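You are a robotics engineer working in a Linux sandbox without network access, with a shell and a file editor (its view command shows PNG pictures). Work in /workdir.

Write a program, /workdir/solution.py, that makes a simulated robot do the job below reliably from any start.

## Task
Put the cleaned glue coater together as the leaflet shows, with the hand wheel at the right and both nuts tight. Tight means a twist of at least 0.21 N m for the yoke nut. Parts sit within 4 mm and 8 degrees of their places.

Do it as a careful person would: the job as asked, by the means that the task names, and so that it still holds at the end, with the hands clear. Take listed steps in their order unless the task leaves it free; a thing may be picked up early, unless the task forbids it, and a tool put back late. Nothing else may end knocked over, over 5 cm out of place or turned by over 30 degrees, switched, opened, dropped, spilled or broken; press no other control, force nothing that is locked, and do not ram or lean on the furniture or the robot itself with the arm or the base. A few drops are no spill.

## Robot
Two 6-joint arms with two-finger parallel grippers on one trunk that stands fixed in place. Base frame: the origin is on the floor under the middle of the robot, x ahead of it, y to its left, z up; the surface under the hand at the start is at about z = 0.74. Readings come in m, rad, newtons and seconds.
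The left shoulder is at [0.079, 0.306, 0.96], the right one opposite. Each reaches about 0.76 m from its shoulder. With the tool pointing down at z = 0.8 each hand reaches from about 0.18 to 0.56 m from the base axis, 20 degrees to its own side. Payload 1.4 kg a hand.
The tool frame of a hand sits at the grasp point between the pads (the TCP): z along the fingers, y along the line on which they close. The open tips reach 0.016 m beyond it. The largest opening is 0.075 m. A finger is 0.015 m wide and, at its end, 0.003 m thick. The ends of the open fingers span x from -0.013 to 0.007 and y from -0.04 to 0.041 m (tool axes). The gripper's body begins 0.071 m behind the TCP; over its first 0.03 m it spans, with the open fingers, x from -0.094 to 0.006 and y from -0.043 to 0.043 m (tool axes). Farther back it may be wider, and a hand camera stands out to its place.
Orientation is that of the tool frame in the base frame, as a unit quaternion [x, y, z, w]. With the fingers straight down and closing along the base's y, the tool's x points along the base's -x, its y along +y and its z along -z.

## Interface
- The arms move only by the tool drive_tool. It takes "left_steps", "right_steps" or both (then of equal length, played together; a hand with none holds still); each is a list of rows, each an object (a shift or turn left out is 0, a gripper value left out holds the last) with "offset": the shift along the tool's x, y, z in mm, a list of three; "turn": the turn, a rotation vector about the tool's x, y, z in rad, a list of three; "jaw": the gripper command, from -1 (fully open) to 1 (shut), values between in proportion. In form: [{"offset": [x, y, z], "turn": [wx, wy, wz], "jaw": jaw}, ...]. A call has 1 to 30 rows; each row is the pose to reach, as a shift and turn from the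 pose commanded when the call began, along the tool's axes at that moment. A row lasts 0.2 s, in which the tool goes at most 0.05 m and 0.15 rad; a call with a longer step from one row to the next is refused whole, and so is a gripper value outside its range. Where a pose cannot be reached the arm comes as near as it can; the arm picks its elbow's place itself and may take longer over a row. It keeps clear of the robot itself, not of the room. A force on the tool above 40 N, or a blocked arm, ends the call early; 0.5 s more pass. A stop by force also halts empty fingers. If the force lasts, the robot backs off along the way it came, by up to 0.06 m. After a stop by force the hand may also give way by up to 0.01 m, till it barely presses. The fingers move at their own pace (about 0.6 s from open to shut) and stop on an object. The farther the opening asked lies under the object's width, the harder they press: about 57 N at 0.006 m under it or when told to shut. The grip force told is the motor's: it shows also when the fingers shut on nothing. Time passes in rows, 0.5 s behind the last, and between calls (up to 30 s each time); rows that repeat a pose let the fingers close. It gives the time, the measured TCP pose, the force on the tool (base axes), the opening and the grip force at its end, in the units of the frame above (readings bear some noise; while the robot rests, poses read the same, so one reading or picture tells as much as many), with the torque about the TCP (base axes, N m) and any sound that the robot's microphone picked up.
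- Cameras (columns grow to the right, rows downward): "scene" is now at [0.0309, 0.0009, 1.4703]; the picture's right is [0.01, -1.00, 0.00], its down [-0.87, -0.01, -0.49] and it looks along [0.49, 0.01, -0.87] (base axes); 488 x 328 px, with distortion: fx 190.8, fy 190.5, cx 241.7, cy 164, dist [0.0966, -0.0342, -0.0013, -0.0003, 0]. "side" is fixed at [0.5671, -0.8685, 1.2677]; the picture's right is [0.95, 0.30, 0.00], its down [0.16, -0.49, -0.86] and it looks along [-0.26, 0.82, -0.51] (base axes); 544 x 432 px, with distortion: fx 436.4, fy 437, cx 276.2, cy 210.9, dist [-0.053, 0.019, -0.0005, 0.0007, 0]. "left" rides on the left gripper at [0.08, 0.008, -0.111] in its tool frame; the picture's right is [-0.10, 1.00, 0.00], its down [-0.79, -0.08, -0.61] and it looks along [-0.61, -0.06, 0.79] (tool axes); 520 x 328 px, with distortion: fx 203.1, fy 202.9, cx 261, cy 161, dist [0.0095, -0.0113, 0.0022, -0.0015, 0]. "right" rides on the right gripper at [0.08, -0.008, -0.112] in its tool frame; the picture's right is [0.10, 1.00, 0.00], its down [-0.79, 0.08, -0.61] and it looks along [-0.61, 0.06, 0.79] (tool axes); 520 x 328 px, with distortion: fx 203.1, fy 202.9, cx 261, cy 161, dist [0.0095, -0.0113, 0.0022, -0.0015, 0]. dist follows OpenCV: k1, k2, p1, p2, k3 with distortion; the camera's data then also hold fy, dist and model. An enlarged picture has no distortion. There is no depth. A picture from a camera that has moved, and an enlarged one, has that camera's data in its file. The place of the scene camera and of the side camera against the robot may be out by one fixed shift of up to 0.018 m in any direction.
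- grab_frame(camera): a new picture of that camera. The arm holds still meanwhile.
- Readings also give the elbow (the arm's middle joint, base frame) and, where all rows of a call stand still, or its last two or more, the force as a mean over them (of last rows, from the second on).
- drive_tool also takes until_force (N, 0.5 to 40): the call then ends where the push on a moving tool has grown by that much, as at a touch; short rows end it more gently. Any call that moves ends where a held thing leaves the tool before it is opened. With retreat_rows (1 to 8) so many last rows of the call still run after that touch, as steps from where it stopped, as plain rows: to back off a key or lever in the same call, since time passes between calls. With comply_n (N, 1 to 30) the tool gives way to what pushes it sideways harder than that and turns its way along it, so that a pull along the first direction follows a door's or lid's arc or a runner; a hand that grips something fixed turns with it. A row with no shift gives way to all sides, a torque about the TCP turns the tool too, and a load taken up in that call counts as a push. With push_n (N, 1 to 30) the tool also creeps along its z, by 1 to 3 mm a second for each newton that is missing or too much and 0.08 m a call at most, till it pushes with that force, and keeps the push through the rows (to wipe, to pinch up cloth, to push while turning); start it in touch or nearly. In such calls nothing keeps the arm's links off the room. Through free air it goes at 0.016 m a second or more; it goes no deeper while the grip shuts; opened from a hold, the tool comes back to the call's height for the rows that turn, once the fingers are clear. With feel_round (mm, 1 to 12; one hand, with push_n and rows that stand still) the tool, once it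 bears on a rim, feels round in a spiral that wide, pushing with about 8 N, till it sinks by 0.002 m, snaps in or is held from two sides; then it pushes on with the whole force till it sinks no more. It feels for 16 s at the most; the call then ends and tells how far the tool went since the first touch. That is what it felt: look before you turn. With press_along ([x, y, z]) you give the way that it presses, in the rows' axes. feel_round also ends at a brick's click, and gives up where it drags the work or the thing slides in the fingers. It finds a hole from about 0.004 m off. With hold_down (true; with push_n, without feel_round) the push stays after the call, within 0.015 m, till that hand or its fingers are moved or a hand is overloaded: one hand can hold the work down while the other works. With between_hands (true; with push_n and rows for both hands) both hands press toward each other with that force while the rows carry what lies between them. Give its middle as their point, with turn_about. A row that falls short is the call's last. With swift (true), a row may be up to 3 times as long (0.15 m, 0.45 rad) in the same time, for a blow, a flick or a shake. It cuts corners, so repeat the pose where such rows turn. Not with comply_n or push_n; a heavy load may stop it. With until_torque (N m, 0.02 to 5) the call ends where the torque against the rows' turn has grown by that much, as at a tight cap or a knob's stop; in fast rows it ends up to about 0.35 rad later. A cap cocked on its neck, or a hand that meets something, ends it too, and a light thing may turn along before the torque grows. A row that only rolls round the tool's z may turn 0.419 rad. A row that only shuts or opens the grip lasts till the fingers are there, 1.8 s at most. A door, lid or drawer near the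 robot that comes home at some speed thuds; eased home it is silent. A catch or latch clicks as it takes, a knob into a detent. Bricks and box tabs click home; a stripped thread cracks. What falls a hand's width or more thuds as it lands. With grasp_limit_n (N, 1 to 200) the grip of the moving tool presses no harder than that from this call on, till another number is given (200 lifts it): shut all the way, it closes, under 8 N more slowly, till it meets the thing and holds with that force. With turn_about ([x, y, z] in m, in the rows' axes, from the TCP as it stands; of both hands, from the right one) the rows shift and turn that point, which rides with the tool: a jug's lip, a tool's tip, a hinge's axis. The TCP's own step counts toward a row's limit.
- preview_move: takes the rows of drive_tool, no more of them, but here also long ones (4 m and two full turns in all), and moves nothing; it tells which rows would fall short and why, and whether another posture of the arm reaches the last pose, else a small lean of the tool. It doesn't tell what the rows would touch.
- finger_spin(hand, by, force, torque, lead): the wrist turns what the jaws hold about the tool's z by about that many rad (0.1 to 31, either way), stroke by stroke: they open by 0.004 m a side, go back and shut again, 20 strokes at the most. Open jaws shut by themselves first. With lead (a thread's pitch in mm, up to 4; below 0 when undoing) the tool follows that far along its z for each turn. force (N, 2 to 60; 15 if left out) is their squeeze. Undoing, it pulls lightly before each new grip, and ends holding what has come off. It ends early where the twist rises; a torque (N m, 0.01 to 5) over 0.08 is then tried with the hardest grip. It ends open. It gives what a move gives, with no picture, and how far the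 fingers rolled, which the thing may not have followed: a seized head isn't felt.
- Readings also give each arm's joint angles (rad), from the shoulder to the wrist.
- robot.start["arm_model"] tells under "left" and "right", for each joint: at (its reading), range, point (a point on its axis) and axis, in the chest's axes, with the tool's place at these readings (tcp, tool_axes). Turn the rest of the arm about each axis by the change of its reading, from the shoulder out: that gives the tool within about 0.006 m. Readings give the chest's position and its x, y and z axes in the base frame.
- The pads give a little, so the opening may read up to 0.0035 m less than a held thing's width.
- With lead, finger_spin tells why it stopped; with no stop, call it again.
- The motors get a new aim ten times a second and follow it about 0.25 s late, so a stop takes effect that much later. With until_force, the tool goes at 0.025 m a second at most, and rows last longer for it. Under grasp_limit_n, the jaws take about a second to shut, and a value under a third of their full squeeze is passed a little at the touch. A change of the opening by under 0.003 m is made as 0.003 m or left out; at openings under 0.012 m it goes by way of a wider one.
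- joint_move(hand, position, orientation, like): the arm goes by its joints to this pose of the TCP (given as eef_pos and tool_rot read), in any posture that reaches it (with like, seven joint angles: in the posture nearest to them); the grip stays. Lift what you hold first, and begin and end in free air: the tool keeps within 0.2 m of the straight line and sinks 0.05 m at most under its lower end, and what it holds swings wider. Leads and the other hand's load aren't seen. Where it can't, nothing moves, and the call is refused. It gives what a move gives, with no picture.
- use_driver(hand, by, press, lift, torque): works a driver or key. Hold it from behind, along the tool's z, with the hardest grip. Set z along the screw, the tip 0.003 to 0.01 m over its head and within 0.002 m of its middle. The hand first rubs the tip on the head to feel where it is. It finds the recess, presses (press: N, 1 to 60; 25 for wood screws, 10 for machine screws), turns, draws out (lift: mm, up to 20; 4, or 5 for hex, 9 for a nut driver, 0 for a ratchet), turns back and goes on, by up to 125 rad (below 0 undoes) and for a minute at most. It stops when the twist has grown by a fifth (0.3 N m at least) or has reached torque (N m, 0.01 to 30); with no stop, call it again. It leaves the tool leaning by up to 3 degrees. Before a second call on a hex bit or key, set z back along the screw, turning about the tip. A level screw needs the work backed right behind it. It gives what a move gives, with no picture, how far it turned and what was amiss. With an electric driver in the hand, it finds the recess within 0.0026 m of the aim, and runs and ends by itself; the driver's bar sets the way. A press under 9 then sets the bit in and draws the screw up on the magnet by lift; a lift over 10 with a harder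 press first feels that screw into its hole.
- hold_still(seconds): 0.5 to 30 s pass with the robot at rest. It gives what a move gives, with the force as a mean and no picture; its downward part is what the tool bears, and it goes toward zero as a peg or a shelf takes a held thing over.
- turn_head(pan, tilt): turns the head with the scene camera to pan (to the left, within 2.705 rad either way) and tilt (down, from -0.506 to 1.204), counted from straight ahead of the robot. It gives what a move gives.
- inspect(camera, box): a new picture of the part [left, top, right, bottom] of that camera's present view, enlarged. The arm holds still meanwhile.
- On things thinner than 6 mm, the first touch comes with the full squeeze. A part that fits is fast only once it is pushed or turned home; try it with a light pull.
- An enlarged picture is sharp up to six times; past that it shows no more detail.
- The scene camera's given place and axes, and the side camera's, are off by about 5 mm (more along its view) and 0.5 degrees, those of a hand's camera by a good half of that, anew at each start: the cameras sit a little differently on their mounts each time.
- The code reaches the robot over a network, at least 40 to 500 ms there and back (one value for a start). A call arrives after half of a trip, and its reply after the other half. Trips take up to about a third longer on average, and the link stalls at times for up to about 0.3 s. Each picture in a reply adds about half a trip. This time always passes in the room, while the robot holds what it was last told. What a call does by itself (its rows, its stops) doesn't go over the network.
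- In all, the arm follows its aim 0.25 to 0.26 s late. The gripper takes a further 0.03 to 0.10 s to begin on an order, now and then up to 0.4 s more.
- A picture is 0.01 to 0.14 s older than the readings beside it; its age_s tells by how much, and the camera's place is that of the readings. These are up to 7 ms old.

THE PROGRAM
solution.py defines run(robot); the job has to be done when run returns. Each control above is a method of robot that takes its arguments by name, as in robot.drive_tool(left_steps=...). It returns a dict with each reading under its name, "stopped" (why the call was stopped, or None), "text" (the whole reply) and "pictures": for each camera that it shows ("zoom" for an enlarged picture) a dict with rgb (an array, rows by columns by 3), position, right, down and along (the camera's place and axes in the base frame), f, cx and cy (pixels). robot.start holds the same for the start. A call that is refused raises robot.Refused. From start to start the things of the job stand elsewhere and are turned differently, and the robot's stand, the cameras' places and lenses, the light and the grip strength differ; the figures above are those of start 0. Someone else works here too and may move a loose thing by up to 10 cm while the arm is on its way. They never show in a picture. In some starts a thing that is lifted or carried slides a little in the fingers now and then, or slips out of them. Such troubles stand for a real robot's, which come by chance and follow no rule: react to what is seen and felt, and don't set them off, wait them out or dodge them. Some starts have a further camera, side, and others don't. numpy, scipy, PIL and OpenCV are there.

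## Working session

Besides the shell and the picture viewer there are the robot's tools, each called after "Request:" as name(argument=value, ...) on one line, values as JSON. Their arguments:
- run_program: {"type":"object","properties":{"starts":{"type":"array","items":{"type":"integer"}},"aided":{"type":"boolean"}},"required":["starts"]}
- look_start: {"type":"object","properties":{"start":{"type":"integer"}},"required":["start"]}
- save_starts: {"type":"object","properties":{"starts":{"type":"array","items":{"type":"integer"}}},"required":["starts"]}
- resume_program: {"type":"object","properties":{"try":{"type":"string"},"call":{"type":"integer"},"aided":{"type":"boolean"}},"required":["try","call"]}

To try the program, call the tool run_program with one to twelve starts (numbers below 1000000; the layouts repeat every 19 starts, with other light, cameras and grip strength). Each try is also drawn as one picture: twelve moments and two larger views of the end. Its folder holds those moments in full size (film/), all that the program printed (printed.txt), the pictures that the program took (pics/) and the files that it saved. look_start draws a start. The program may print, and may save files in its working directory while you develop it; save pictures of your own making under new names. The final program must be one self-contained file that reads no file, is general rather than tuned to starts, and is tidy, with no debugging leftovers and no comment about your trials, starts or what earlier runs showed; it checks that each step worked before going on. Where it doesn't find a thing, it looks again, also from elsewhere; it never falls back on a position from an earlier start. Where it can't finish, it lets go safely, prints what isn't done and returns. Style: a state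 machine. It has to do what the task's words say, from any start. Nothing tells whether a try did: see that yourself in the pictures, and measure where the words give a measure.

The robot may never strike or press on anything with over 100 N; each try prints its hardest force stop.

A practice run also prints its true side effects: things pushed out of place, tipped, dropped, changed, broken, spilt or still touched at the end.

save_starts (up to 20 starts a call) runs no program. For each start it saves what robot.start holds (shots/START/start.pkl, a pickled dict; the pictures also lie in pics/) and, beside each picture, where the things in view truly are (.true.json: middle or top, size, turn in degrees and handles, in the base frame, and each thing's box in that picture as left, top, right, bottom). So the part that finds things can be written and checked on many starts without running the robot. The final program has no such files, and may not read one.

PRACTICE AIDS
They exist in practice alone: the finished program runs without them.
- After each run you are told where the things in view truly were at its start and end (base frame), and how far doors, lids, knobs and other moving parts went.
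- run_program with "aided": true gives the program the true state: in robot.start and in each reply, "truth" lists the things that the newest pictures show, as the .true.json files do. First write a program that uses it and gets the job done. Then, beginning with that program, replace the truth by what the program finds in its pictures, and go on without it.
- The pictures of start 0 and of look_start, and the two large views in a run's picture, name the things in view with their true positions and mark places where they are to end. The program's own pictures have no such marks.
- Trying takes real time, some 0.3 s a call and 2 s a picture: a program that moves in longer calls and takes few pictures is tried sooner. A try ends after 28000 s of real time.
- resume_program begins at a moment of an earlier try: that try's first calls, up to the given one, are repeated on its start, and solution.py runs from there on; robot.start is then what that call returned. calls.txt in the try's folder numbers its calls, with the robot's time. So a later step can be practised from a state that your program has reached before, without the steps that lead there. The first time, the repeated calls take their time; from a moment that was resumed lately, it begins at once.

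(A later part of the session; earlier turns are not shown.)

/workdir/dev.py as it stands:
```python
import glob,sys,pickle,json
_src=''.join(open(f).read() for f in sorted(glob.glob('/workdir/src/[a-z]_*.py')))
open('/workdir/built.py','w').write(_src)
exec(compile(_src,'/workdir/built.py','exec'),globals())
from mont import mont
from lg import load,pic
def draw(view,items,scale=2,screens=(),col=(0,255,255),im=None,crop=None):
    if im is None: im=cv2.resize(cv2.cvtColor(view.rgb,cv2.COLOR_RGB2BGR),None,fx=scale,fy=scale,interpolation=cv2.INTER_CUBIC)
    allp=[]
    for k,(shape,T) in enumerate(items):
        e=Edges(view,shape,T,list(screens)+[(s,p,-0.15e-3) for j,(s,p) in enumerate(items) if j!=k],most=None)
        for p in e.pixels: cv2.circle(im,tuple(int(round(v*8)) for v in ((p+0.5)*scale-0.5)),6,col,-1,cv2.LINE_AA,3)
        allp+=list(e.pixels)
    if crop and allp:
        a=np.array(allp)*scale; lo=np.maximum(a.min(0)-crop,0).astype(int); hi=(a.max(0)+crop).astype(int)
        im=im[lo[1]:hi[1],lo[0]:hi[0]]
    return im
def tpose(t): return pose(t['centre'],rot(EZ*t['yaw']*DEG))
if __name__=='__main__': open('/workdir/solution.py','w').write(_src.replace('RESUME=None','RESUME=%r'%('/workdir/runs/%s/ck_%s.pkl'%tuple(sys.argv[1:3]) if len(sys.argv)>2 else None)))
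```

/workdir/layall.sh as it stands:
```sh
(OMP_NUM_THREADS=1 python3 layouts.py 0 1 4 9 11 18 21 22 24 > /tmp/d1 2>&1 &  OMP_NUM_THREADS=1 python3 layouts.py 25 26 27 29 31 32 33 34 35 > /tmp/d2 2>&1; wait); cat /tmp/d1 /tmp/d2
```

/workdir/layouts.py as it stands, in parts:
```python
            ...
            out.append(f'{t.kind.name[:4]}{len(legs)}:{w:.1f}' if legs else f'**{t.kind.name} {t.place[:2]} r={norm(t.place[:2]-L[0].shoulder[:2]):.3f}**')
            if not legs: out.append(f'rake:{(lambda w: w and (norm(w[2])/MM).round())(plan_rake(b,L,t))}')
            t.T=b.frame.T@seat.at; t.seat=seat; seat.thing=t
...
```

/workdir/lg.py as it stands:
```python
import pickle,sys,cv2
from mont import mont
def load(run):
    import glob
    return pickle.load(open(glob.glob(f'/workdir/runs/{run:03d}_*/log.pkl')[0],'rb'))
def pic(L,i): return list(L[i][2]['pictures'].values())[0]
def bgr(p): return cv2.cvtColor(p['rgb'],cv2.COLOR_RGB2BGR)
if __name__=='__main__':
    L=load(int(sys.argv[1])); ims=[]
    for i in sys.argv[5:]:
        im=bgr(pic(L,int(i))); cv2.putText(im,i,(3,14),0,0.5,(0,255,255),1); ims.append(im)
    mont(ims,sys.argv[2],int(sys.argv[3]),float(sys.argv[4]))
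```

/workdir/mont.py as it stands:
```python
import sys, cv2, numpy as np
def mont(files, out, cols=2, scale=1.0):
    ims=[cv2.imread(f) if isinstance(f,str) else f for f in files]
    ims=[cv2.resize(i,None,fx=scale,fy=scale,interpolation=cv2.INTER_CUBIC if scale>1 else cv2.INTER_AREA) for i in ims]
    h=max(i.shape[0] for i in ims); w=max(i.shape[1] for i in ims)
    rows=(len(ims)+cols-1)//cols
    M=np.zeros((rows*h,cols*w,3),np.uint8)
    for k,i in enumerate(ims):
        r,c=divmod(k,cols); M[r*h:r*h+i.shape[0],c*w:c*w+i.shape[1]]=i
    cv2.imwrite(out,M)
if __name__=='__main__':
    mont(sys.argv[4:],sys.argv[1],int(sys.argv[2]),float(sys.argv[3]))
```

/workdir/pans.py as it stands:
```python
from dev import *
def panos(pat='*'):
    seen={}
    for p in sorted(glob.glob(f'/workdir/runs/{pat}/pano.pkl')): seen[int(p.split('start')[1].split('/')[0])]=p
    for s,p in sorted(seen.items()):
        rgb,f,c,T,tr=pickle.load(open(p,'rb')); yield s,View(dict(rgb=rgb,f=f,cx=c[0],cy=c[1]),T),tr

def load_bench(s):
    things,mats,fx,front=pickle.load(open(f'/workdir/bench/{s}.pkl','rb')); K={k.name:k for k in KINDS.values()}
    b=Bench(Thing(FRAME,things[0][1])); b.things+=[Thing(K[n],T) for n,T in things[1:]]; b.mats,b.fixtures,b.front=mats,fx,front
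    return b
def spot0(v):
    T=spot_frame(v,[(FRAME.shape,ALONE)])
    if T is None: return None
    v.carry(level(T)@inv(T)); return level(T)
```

```bash
cd /workdir && cat src/f_arm.py src/i_fit.py
```

```text
# ---------------------------------------------------------------- moving an arm

NO_PUSH = np.zeros(3)


class Trouble(Exception):
    """A step did not go as it should."""


class Lost(Trouble):
    """A thing is not where it was."""

    def __init__(self, message, thing=None):
        super().__init__(message)
        self.thing = thing


class Slipped(Trouble):
    """The fingers have shut further on what they held."""


class NoWay(Trouble):
    """The arm cannot get where it should go; nothing has moved."""


def box_round(camera, points, margin):
    """The part of a camera's picture that shows these points with a margin (m)."""
    pixels, depth = camera.project(points)
    spare = (margin * camera.f / depth)[:, None] * (1 + ((pixels - camera.centre) / camera.f) ** 2)
    low, high = (np.clip(p, 0, camera.size) for p in ((pixels - spare).min(0), (pixels + spare).max(0)))
    half = camera.size * max(((high - low) / camera.size).max(), 1 / 6) / 2
    middle = np.clip((low + high) / 2, half, camera.size - half)
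    return [int(round(v)) for v in np.r_[middle - half, middle + half]]


def bent(q):
    """Joint angles, drawn in where the elbow is too straight for the robot to follow them."""
    return q + np.maximum(LEAST_BEND - q[..., 2:3], 0) * (0, -0.49, 1, -0.51, 0, 0)


class Arm:
    """An arm with soft, rubbing joints, its gripper and its camera.

    Poses are true ones.  The aims sent to the robot lie beyond them by what
    friction and loads take away, and the links trail the motors by their play.
    """

    STIFFNESS = np.array([80.0, 80.0, 80.0, 10.0, 10.0, 10.0])
    PLAY = np.array([2.4, 0.8, 0.3, 0.1, 1.3, 0.7]) * 1e-3
    LAG = np.array([[-7, -18, -16, -13, -13, -11], [6.5, 20, 10, 13, 12, 10]]) * 1e-3
    PARKED = np.array([-1.05, -0.25, 1.85, 1.05, np.pi / 2, 0.0])

    def __init__(self, robot, hand):
        self.robot, self.hand = robot, hand
        self.linkage = Linkage(hand)
        self.lag = self.LAG.copy()
        self.opening = WIDEST
        self.held = self.grip = self.aim = None
        self.push, self.held_gap = NO_PUSH, 0.0
        self.q = self.motors = np.zeros(6)
        self._read(robot.start)
        self.camera = View(robot.start["pictures"][hand])
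        self.mount = self.read_mount = inv(self.linkage.read_tool(self.motors)) @ self.camera.T

    def _trail(self, motors):
        self.motors, self.q = motors, np.clip(self.q, motors - self.PLAY, motors + self.PLAY)

    def _read(self, reply):
        self._trail(np.delete(np.array(reply[self.hand + "_joint angles"], float), 2))
        self.gap = float(reply[self.hand + "_finger_gap"])
        self.text = reply["text"]
        self.stopped = reply["stopped"] or ("out of reach" if "hand out of reach" in self.text else None)

    @property
    def tool(self):
        return self.linkage.tool(self.q)

    @property
    def load(self):
        """Pose of the held part."""
        return self.tool @ self.grip

    @property
    def parked(self):
        return np.abs(self.q - self.PARKED).max() < 0.2

    def _ask(self, control, **arguments):
        try:
            self._read(control(**arguments))
        except self.robot.Refused as refusal:
            raise Trouble(f"a move was refused: {refusal}")

    def _take_over(self):
        """Makes the commanded pose a known one, as it is not at the start or after a stop."""
        aim = self.q + self.lag.mean(0) + self._yielding(self.q, NO_PUSH)
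        T = self.linkage.read_tool(aim)
        self._ask(self.robot.joint_move, hand=self.hand, position=T[:3, 3].tolist(),
                  orientation=Rotation.from_matrix(T[:3, :3]).as_quat().tolist())
        self.aim, self.push = aim, NO_PUSH

    def _rows(self, aims):
        """Splits a series of joint aims into calls whose rows keep the limits."""
        aims = np.vstack([self.aim, aims])
        while True:
            tools = self.linkage.read_tool(aims)
            steps = inv(tools[:-1]) @ tools[1:]
            long = np.flatnonzero((np.linalg.norm(steps[:, :3, 3], axis=1) > 0.048)
                                  | (np.trace(steps, axis1=1, axis2=2) < 2 + 2 * np.cos(0.145)))
            if not len(long):
                return [aims[k:k + 30] for k in range(1, len(aims), 30)]
            aims = np.insert(aims, long + 1, (aims[long] + aims[long + 1]) / 2, axis=0)

    def _drive(self, aims, **options):
        jaw = float(np.clip(1 - 2 * self.opening / WIDEST, -1, 1))
        for part in self._rows(np.clip(aims, LIMITS[:, 0] + 0.004, LIMITS[:, 1] - 0.004)):
            back = inv(self.linkage.read_tool(self.aim))
            steps = back @ self.linkage.read_tool(part)
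            rows = [{"offset": (T[:3, 3] / MM).tolist(), "turn": rotvec(T).tolist(), "jaw": jaw} for T in steps]
            self._ask(self.robot.drive_tool, **{self.hand + "_steps": rows}, **options)
            self.aim = None if self.stopped else part[-1]
            if self.held and self.gap < self.held_gap - 4 * MM:
                self.held_gap = self.gap
                raise Slipped(f"the {self.held.kind.name} has slipped")
            if self.stopped:
                raise Trouble(f"the {self.hand} arm was stopped: {self.stopped}")

    def _yielding(self, q, push):
        """How far the joints give under the held part's weight and a push (N) through it."""
        T = self.linkage.read_tool(q)
        if self.held:
            push, T = push + 9.81 * self.held.kind.mass * EZ, T @ self.grip
        return self.linkage.jacobian(q, T[:3, 3])[:3].T @ push / self.STIFFNESS if push.any() else 0.0

    def _lead(self, path, pushes):
        """Drives along a path; gives the way that each joint went last, and from where."""
        if self.aim is None:
            self._take_over()
        around = np.vstack([self.q, path, path[-1]])
        moving = np.ptp(around, axis=0) > 2e-3
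        way, since, aims = np.zeros(6), self.q, []
        for k, (q, push) in enumerate(zip(path, pushes)):
            ahead = around[k + 2] - around[k]
            new = np.where(moving & (np.abs(ahead) > 3e-4), np.sign(ahead), way)
            since, way = np.where(new * way < 0, around[k], since), new
            aims.append(q + self.lag.mean(0) + way * (self.lag[1] - self.lag[0]) / 2 + self._yielding(q, push))
        self.push = pushes[-1]
        self._drive(aims + aims[-1:])
        self.q = np.clip(since, self.motors - self.PLAY, self.motors + self.PLAY)
        return way, since

    def follow(self, path, pushes=None):
        """Takes the joints through a row of angles each; without pushes it learns their lag."""
        path = bent(np.asarray(path))
        if pushes is not None:
            self._lead(path, pushes)
            return
        for rows in (path, path[-1:]):
            way, since = self._lead(rows, np.zeros((len(rows), 3)))
            if norm(self.linkage.tool(path[-1])[:3, 3] - self.tool[:3, 3]) < 15 * MM:
                short = np.clip(path[-1] - self.q, -0.012, 0.012) * (way * (path[-1] - since) > 3e-3)
                self.lag += short * np.where(np.array([[-1], [1]]) == way, 0.55, 0.2)
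                self.lag = np.clip(self.lag, self.LAG - 0.022, self.LAG + 0.022)
                return
        raise Trouble(f"something is in the {self.hand} arm's way")

    def _line(self, poses, pace, least):
        """Joint angles along straight lines through the poses, and how far along each row is."""
        way, along = [], []
        for k, (A, B) in enumerate(zip([self.tool, *poses], poses)):
            step = step_between(A, B)
            count = int(max(norm(step[:3]) / pace, 0.15 * norm(step[3:]) / pace, least[k])) + 1
            way += [nudged(A, step * (n + 1) / count) for n in range(count)]
            along += [k + (n + 1) / count for n in range(count)]
        path = self.linkage.joints(np.array(way))
        if self.linkage.slack(path).min() < min(-0.035, self.linkage.slack(self.q) - 0.01):
            raise NoWay(f"the {self.hand} arm cannot reach where it should go")
        return path, along

    def move(self, *poses, pace=8 * MM):
        """Moves the tool through free air, along straight lines through the poses."""
        self.follow(self._line(poses, pace, [0] * len(poses))[0])

    def press(self, *stages, pace=3 * MM):
        """Moves the tool where it may touch; each stage is a pose and the push (N) to have there."""
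        pushes = np.vstack([self.push] + [push for _, push in stages])
        path, along = self._line([T for T, _ in stages], pace, np.linalg.norm(np.diff(pushes, axis=0), axis=1))
        self.follow(path, np.transpose([np.interp(along, range(len(pushes)), p) for p in pushes.T]))

    def relax(self):
        """Stops pressing, and stays where it is."""
        self.press((self.tool, NO_PUSH))

    def settle(self, T, within=1.2 * MM):
        """Works off what a move has left between the tool and a pose."""
        for _ in range(3):
            miss = step_between(self.tool, T)
            if norm(miss[:3]) < within and norm(miss[3:]) < within / 0.08:
                break
            self.move(T)

    def set_jaws(self, opening, limit=200):
        """Moves the fingers, which press with the limit (N) at most."""
        self.opening = opening
        if self.aim is None:
            self._take_over()
        self._drive([self.aim] * 3, grasp_limit_n=limit)

    def twist(self, point, way):
        """The torque about the upright through a point that the joints' give tells, after a move this way."""
        given = self.aim - self.q - self.lag.mean(0) - way * (self.lag[1] - self.lag[0]) / 2
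        noise = np.array([0.4, 0.6, 0.6, 0.05, 0.05, 0.04])
        slopes = self.linkage.jacobian(self.q, self.linkage.read_tool(self.q)[:3] @ inv(self.tool) @ np.r_[point, 1])
        slopes = slopes / noise
        known = np.diag(np.array([5.0, 5.0, 5.0, 0.15, 0.15, 1.0]) ** -2)
        return np.linalg.solve(slopes @ slopes.T + known, slopes @ (given * self.STIFFNESS / noise))[5]

    def look(self, points, margin):
        """An enlarged picture of these points."""
        self.camera.T = self.tool @ self.mount
        picture = self.robot.inspect(camera=self.hand, box=box_round(self.camera, points, margin))
        picture = picture["pictures"]["zoom"]
        self._trail(self.linkage.read_joints(camera_pose(picture) @ inv(self.read_mount)))
        return View(picture, self.tool @ self.mount, gripper_screens(self.tool, self.gap))

    def _room(self, bench, path, cloud, tree, wanted):
        """The least room that gripper, arm and held part have at each row of a path."""
        tools = self.linkage.tool(np.asarray(path))
        gap = self.gap if self.held else max(self.gap, self.opening)
        apart, above = bench.clearance(self.linkage, tools, gap, cloud)
        if wanted > Field.FAR:
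            apart = np.where(apart < Field.FAR - MM, apart, tree.query(gripper_corners(tools, gap))[0].min(1))
        room = np.minimum(apart, above)
        if self.held:
            points = self.held.kind.cloud[::max(1, len(self.held.kind.cloud) // 250)]
            points = np.array([apply(T @ self.grip, points) for T in tools])
            apart = tree.query(points, distance_upper_bound=0.03)[0] - 2 * MM
            room = np.minimum(room, np.minimum(apart, points[..., 2] - bench.ground(points)).min(1))
        return room

    def _lifted(self, q, height, tuck):
        """A posture like q with the tool at least so high, and drawn toward the shoulder."""
        T = self.linkage.tool(q)
        inward = unit((self.linkage.shoulder - T[:3, 3]) * (1, 1, 0))
        q = bent(self.linkage.joints(shifted(T, max(height - T[2, 3], 0) * EZ + tuck * inward)))
        return np.clip(q, LIMITS[:, 0] + 0.05, LIMITS[:, 1] - 0.05)

    def _spaced(self, postures):
        """Rows of joint angles that lead through the postures, slower at both ends."""
        path = [postures[0]]
        for a, b in zip(postures, postures[1:]):
            step = step_between(self.linkage.read_tool(a), self.linkage.read_tool(b))
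            size = max(norm(step[:3]) / 0.028, np.abs(b - a).max() / 0.11)
            path += list(np.linspace(a, b, int(np.ceil(size)) + 1)[1:])
        if len(path) > 1:
            path[1:1] = [0.65 * path[0] + 0.35 * path[1]]
            path[-1:-1] = [path[-1] + share * (path[-2] - path[-1]) for share in (0.45, 0.15)]

    def route(self, bench, goal, wanted=22 * MM):
        """The lowest way to a posture that keeps the wanted room, or else the roomiest."""
        cloud = bench.cloud([self.held])
        tree = cKDTree(cloud[::2], balanced_tree=False)
        ends = self._room(bench, [self.q, goal], cloud, tree, wanted) - 1.5 * MM
        places = [self.linkage.tool(q)[:3, 3] for q in (self.q, goal)]
        best, least = None, -np.inf
        for tuck, height in itertools.product((0, 0.06, 0.14), (0, 0.84, 0.88, 0.92, 0.96, 1.0, 1.05)):
            ups = [[self._lifted(q, height, t) for t in (0, tuck)] for q in (self.q, goal)]
            path = self._spaced([self.q, *ups[0], *ups[1][::-1], goal])
            tips = self.linkage.tool(path)[:, :3, 3]
            need = np.min([end + 0.25 * np.linalg.norm(tips - p, axis=1) for end, p in zip(ends, places)], 0)
            spare = (self._room(bench, path, cloud, tree, wanted) - np.minimum(need, wanted)).min()
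            if spare > least:
                best, least = path, spare
            if least >= 0:
                break
        if least < -0.6 * wanted:
            raise NoWay(f"the {self.hand} arm finds no free way")
        return best

    def travel(self, bench, T):
        if norm(T[:3, 3] - self.tool[:3, 3]) > 0.06 or angle_between(T, self.tool) > 20 * DEG:
            self.linkage.drift = np.eye(4)
        self.follow(self.route(bench, self.linkage.joints(T)))

    def rise(self):
        """Parks the arm by a way high above the table."""
        self.follow(self._spaced([self.q, self._lifted(self.q, 1.02, 0), self.PARKED]))

    def park(self, bench):
        self.linkage.drift = np.eye(4)
        if not self.parked:
            try:
                self.follow(self.route(bench, self.PARKED))
            except NoWay:
                self.rise()

    def withdraw(self, by=STAND_OFF):
        """Takes the empty fingers back the way they came, or else upward."""
        for T in (backed(self.tool, by), shifted(backed(self.tool, by / 2), by / 2 * EZ), backed(self.tool, by / 2)):
            try:
                return self.move(T)
            except NoWay:
                continue


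# ---------------------------------------------------------------- fitting a part

class Fitting:
    """A held part on its way into a seat.  Heights count from the seat; axes are the frame's."""

    SHIFTS = [0.7 * MM * np.sqrt(k) * rot(2.4 * k * EZ)[0, :2] for k in range(14)]
    SPIRAL = 7 * np.pi * np.sqrt(np.arange(1, 79) / 78)
    WEIGHT = 1.8

    def __init__(self, arm, bench, leg):
        self.arm, self.bench, self.seat = arm, bench, leg.goal.seat
        self.drop = leg.goal.drop_for(leg.leave)
        self.at = self.seat.home(inv(bench.frame.T) @ leg.leave @ arm.grip)
        if self.seat.kind is SLEEVE:
            pins = [apply(inv(bench.frame.T), t.place) for t in bench.things if t.kind is UPPER]
            self.at[:2, 3] = min(pins, key=lambda pin: norm(pin - self.at[:3, 3]))[:2]
        self.foot = np.r_[self.at[:2, 3], self.seat.kind.lowest(self.at)]
        self.deep = min(0.55 * self.seat.mouth, 4 * MM)

    def over(self, height, shift=(0, 0), lean=(0, 0), spin=0):
        """The tool pose that holds the part so high, shifted, leaning and turned."""
        leaning = about(self.foot, rot(np.r_[lean, spin])) @ self.at
        return self.bench.frame.T @ shifted(leaning, np.r_[shift, height]) @ inv(self.arm.grip)

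    def push(self, x, y, z):
        return self.bench.frame.T[:3, :3] @ (x, y, z)

    @property
    def offset(self):
        """Where the part's foot is, from its place in the seat."""
        return apply(inv(self.bench.frame.T) @ self.arm.load @ inv(self.at), self.foot) - self.foot

    def look(self, spread):
        """Measures the part in the fingers, and the frame."""
        arm, bench = self.arm, self.bench
        views = [arm.look(extent(self.seat.kind.shape, arm.load), 10 * MM)]
        measure_grip(arm, bench, views[0], 1 * MM)
        if not sight_frame(arm, bench, views, spread):
            raise Trouble("the frame does not show where it was")

    def approaches(self):
        """The shifts and leans in which the gripper has room at the mouth, the larger leans first."""
        arm, seat = self.arm, self.seat
        cloud, ways = self.bench.cloud([arm.held]), []
        for size, corner in itertools.product((1, 0.6, 0.25), np.array([(1, 1), (-1, -1), (1, -1), (-1, 1)])):
            aside, lean = seat.aside * corner, seat.lean * corner[::-1] * size
            tools = np.array([self.over(seat.mouth + h * MM, aside * s, lean) for h, s in ((6, 1), (0, 1), (-3, 0))])
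            apart = self.bench.clearance(arm.linkage, tools, arm.gap, cloud)[0].min()
            slack = arm.linkage.slack(arm.linkage.joints(tools)).min()
            if apart > 1.5 * MM and slack > 0.02 and not any(np.allclose(aside, w[0]) for w in ways):
                ways.append((aside, lean))
        return ways or [(seat.aside * s, (0, 0)) for s in SIDES]

    @property
    def depth(self):
        """How far the part has gone into its guides."""
        return self.seat.mouth - self.offset[2]

    def stir(self, shift):
        """Rests the part lightly on its guides and slides it round in a widening spiral till it sinks."""
        arm, low, rub = self.arm, self.seat.mouth - 1 * MM, self.seat.rub
        hover = self.over(low + 4.5 * MM, shift)
        arm.move(hover, pace=2 * MM)
        arm.settle(hover, 1 * MM)
        a = self.offset
        arm.press((self.over(low, shift), NO_PUSH), (self.over(low, shift), -self.WEIGHT * EZ), pace=1 * MM)
        note("  stir", np.array(shift) / MM, *[(v - self.seat.mouth * EZ) / MM for v in (a, self.offset)])
        for angles in np.split(self.SPIRAL, 6):
            if self.depth > self.deep:
                break
            stages = []
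            for angle in angles:
                out, along = rot(EZ * angle)[:2, :2].T
                spot = shift + out * angle * 0.23 * MM
                stages.append((self.over(low, spot, spin=1.2 * DEG * np.sin(2.4 * angle)),
                               self.WEIGHT * self.push(*rub * along, -1)))
            arm.press(*stages)
            note("    at", spot / MM, (self.offset - self.seat.mouth * EZ) / MM, (spot - self.offset[:2]) @ along / MM)

    def catch(self, aside, lean):
        """Sets the part on its guides, slides it till an edge catches, and rights it."""
        arm, mouth = self.arm, self.seat.mouth
        x, y = -np.sign(aside) * self.seat.shove
        hover = self.over(mouth + 6 * MM, aside, lean)
        arm.move(self.over(mouth + 9 * MM), hover, pace=4 * MM)
        arm.settle(hover)
        arm.press((self.over(mouth - 3 * MM, aside, lean), NO_PUSH), pace=2 * MM)
        arm.press((self.over(mouth - 3 * MM, -aside / 3, lean), self.push(x, y, -1)), pace=1 * MM)
        arm.press((self.over(mouth - 4 * MM, -aside / 3), self.push(x / 2, y / 2, -2)),
                  (self.over(max(mouth - 14 * MM, self.drop - 3 * MM)), NO_PUSH))
        note("  catch", aside / MM, np.array(lean) / DEG, (self.offset - mouth * EZ) / MM)

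    def descend(self):
        """Takes the part past the studs to just above its guides."""
        arm, seat = self.arm, self.seat
        for shift in self.SHIFTS[:1] + self.SHIFTS[5:10]:
            arm.settle(self.over(seat.clear, shift))
            arm.press((self.over(seat.mouth + 9 * MM, shift), NO_PUSH), pace=4 * MM)
            note("  descend", (self.offset - seat.mouth * EZ) / MM)
            if self.offset[2] < seat.mouth + 15 * MM:
                return
            arm.press((self.over(seat.clear, self.offset[:2]), NO_PUSH))
            self.look(1.5 * MM)
        raise Trouble(f"the {seat.kind.name} does not get past the studs")

    def enter(self):
        """Brings the part from above into its guides."""
        arm, seat = self.arm, self.seat
        arm.travel(self.bench, self.over(seat.clear))
        self.look(2.5 * MM)
        self.descend()
        for attempt, shift in enumerate(self.SHIFTS):
            self.look(1 * MM)
            catches, stirs = divmod(attempt, seat.stirs + 1)
            if stirs < seat.stirs:
                self.stir(shift)
            else:
                ways = self.approaches()
                self.catch(*ways[(seat.tries + catches) % len(ways)])
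            if self.depth > self.deep - 1.5 * MM:
                arm.relax()
                self.look(1.5 * MM)
                note("  depth", (self.offset - seat.mouth * EZ) / MM, mm(step_between(self.bench.frame.T @ self.at, arm.load))[3:])
                if self.depth > self.deep and norm(self.offset[:2]) < 4.5 * MM:
                    return
            arm.press((self.over(seat.mouth + 7 * MM, self.offset[:2]), NO_PUSH))
        raise Trouble(f"the {seat.kind.name} does not go in")

    def lower(self):
        """Takes the part down its guides to where it is let go."""
        arm, seat = self.arm, self.seat
        for force in (1, 2):
            if self.offset[2] > self.drop + 1.7 * force * MM:
                out = self.push(seat.outward * force, 0, 0)
                arm.press((self.over(min(self.offset[2], self.drop + 9 * MM)), out),
                          (self.over(self.drop - 1 * MM), out - 1.5 * force * EZ * (self.drop == 0)), pace=3 * MM)
                note("  down", self.drop / MM, self.offset / MM)
                arm.relax()


class Screwing:
    """A nut on its stud, and the strokes in which an arm turns it."""

    PITCH = 1.25 * MM
    TIGHT = 0.45

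    def __init__(self, arm, bench, seat, tools):
        self.arm, self.bench, self.nut, self.tools = arm, bench, seat.thing, tools
        self.home = bench.frame.T @ seat.at
        self.height = self.nut.place[2] - self.home[2, 3]
        self.advance = self.PITCH * (len(tools) - 1) * STROKE_STEP / (2 * np.pi)
        self.running = [0.12]

    def path(self):
        return self.arm.linkage.joints(shifted(self.tools, max(self.height, 0) * EZ))

    def look(self):
        """Measures how high the nut stands."""
        arm, bench, nut = self.arm, self.bench, self.nut
        nut.T = shifted(self.home, self.height * EZ)
        views = [arm.look(extent(NUT.shape, nut.T), 10 * MM)]
        if sight_frame(arm, bench, views, 2 * MM):
            known = prior((0.6 * MM, 0.6 * MM, 2 * MM), 1 * DEG)
            found = fit(views[:1], [(NUT.shape, ALONE)], nut.T, known, 5 * MM, screens_near(bench, nut))
            note("nut", found.share, (found.T[2, 3] - self.home[2, 3]) / MM)
            if found.share > 0.3:
                self.height = found.T[2, 3] - self.home[2, 3]

    def turn(self, path, first, last):
        """Turns the gripped nut along a part of the stroke; gives the torque beyond that of free running."""
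        self.arm.follow(path[first + 1:last + 1], np.tile(-EZ, (last - first, 1)))
        return -self.arm.twist(self.nut.place, np.sign(path[last] - path[last - 1])) - np.median(self.running)

    def stroke(self):
        """Grips the nut and turns it, near its seat in small steps; tells whether it is tight."""
        arm, path = self.arm, self.path()
        arm.set_jaws(0.0)
        if not 25 * MM < arm.gap < 31 * MM:
            raise Trouble("the nut is not between the fingers")
        at, torque, free = 0, 0.0, int((self.height - 0.9 * MM) / self.advance * (len(path) - 1))
        while at < len(path) - 1 and torque < self.TIGHT:
            until = min(at + 1 if torque > 0.15 else max(free, at + 2), len(path) - 1)
            at, torque = until, self.turn(path, at, until)
            note("  turn", at, torque, self.height / MM, mm(step_between(arm.linkage.tool(path[at]), arm.tool)))
        if free >= at and torque < 0.2:
            self.running.append(torque + np.median(self.running))
        arm.set_jaws(STROKE_OPENING)
        self.height -= self.advance * at / (len(path) - 1)
        return at, torque >= self.TIGHT

    def tighten(self):
        """Runs the nut down and makes it tight."""
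        arm, at = self.arm, len(self.tools) // 2
        arm.opening = STROKE_OPENING
        arm.travel(self.bench, backed(shifted(self.tools[at], self.height * EZ), 40 * MM))
        self.look()
        arm.move(shifted(self.tools[at], self.height * EZ))
        turned = 0.0
        for count in itertools.count(1):
            arm.follow(np.vstack([self.path()[at::-1], self.path()[0]]))
            at, tight = self.stroke()
            turned += self.advance
            if tight or count % 3 == 0 or self.height < 2.5 * MM:
                self.look()
            if tight and self.height < 2 * MM or turned > 20 * MM:
                break
        arm.move(backed(arm.tool, STAND_OFF))
        self.nut.T = shifted(self.home, max(self.height, 0) * EZ)
        if not tight:
            raise Trouble("a nut does not get tight")
```

```bash
cd /workdir && sed -i 's|(norm(w\[2\])/MM).round())|round(norm(w[2])/MM))|' layouts.py && (bash layall.sh > /tmp/lay.out 2>&1 &) ; python3 dev.py
```

```text
(no output)
```

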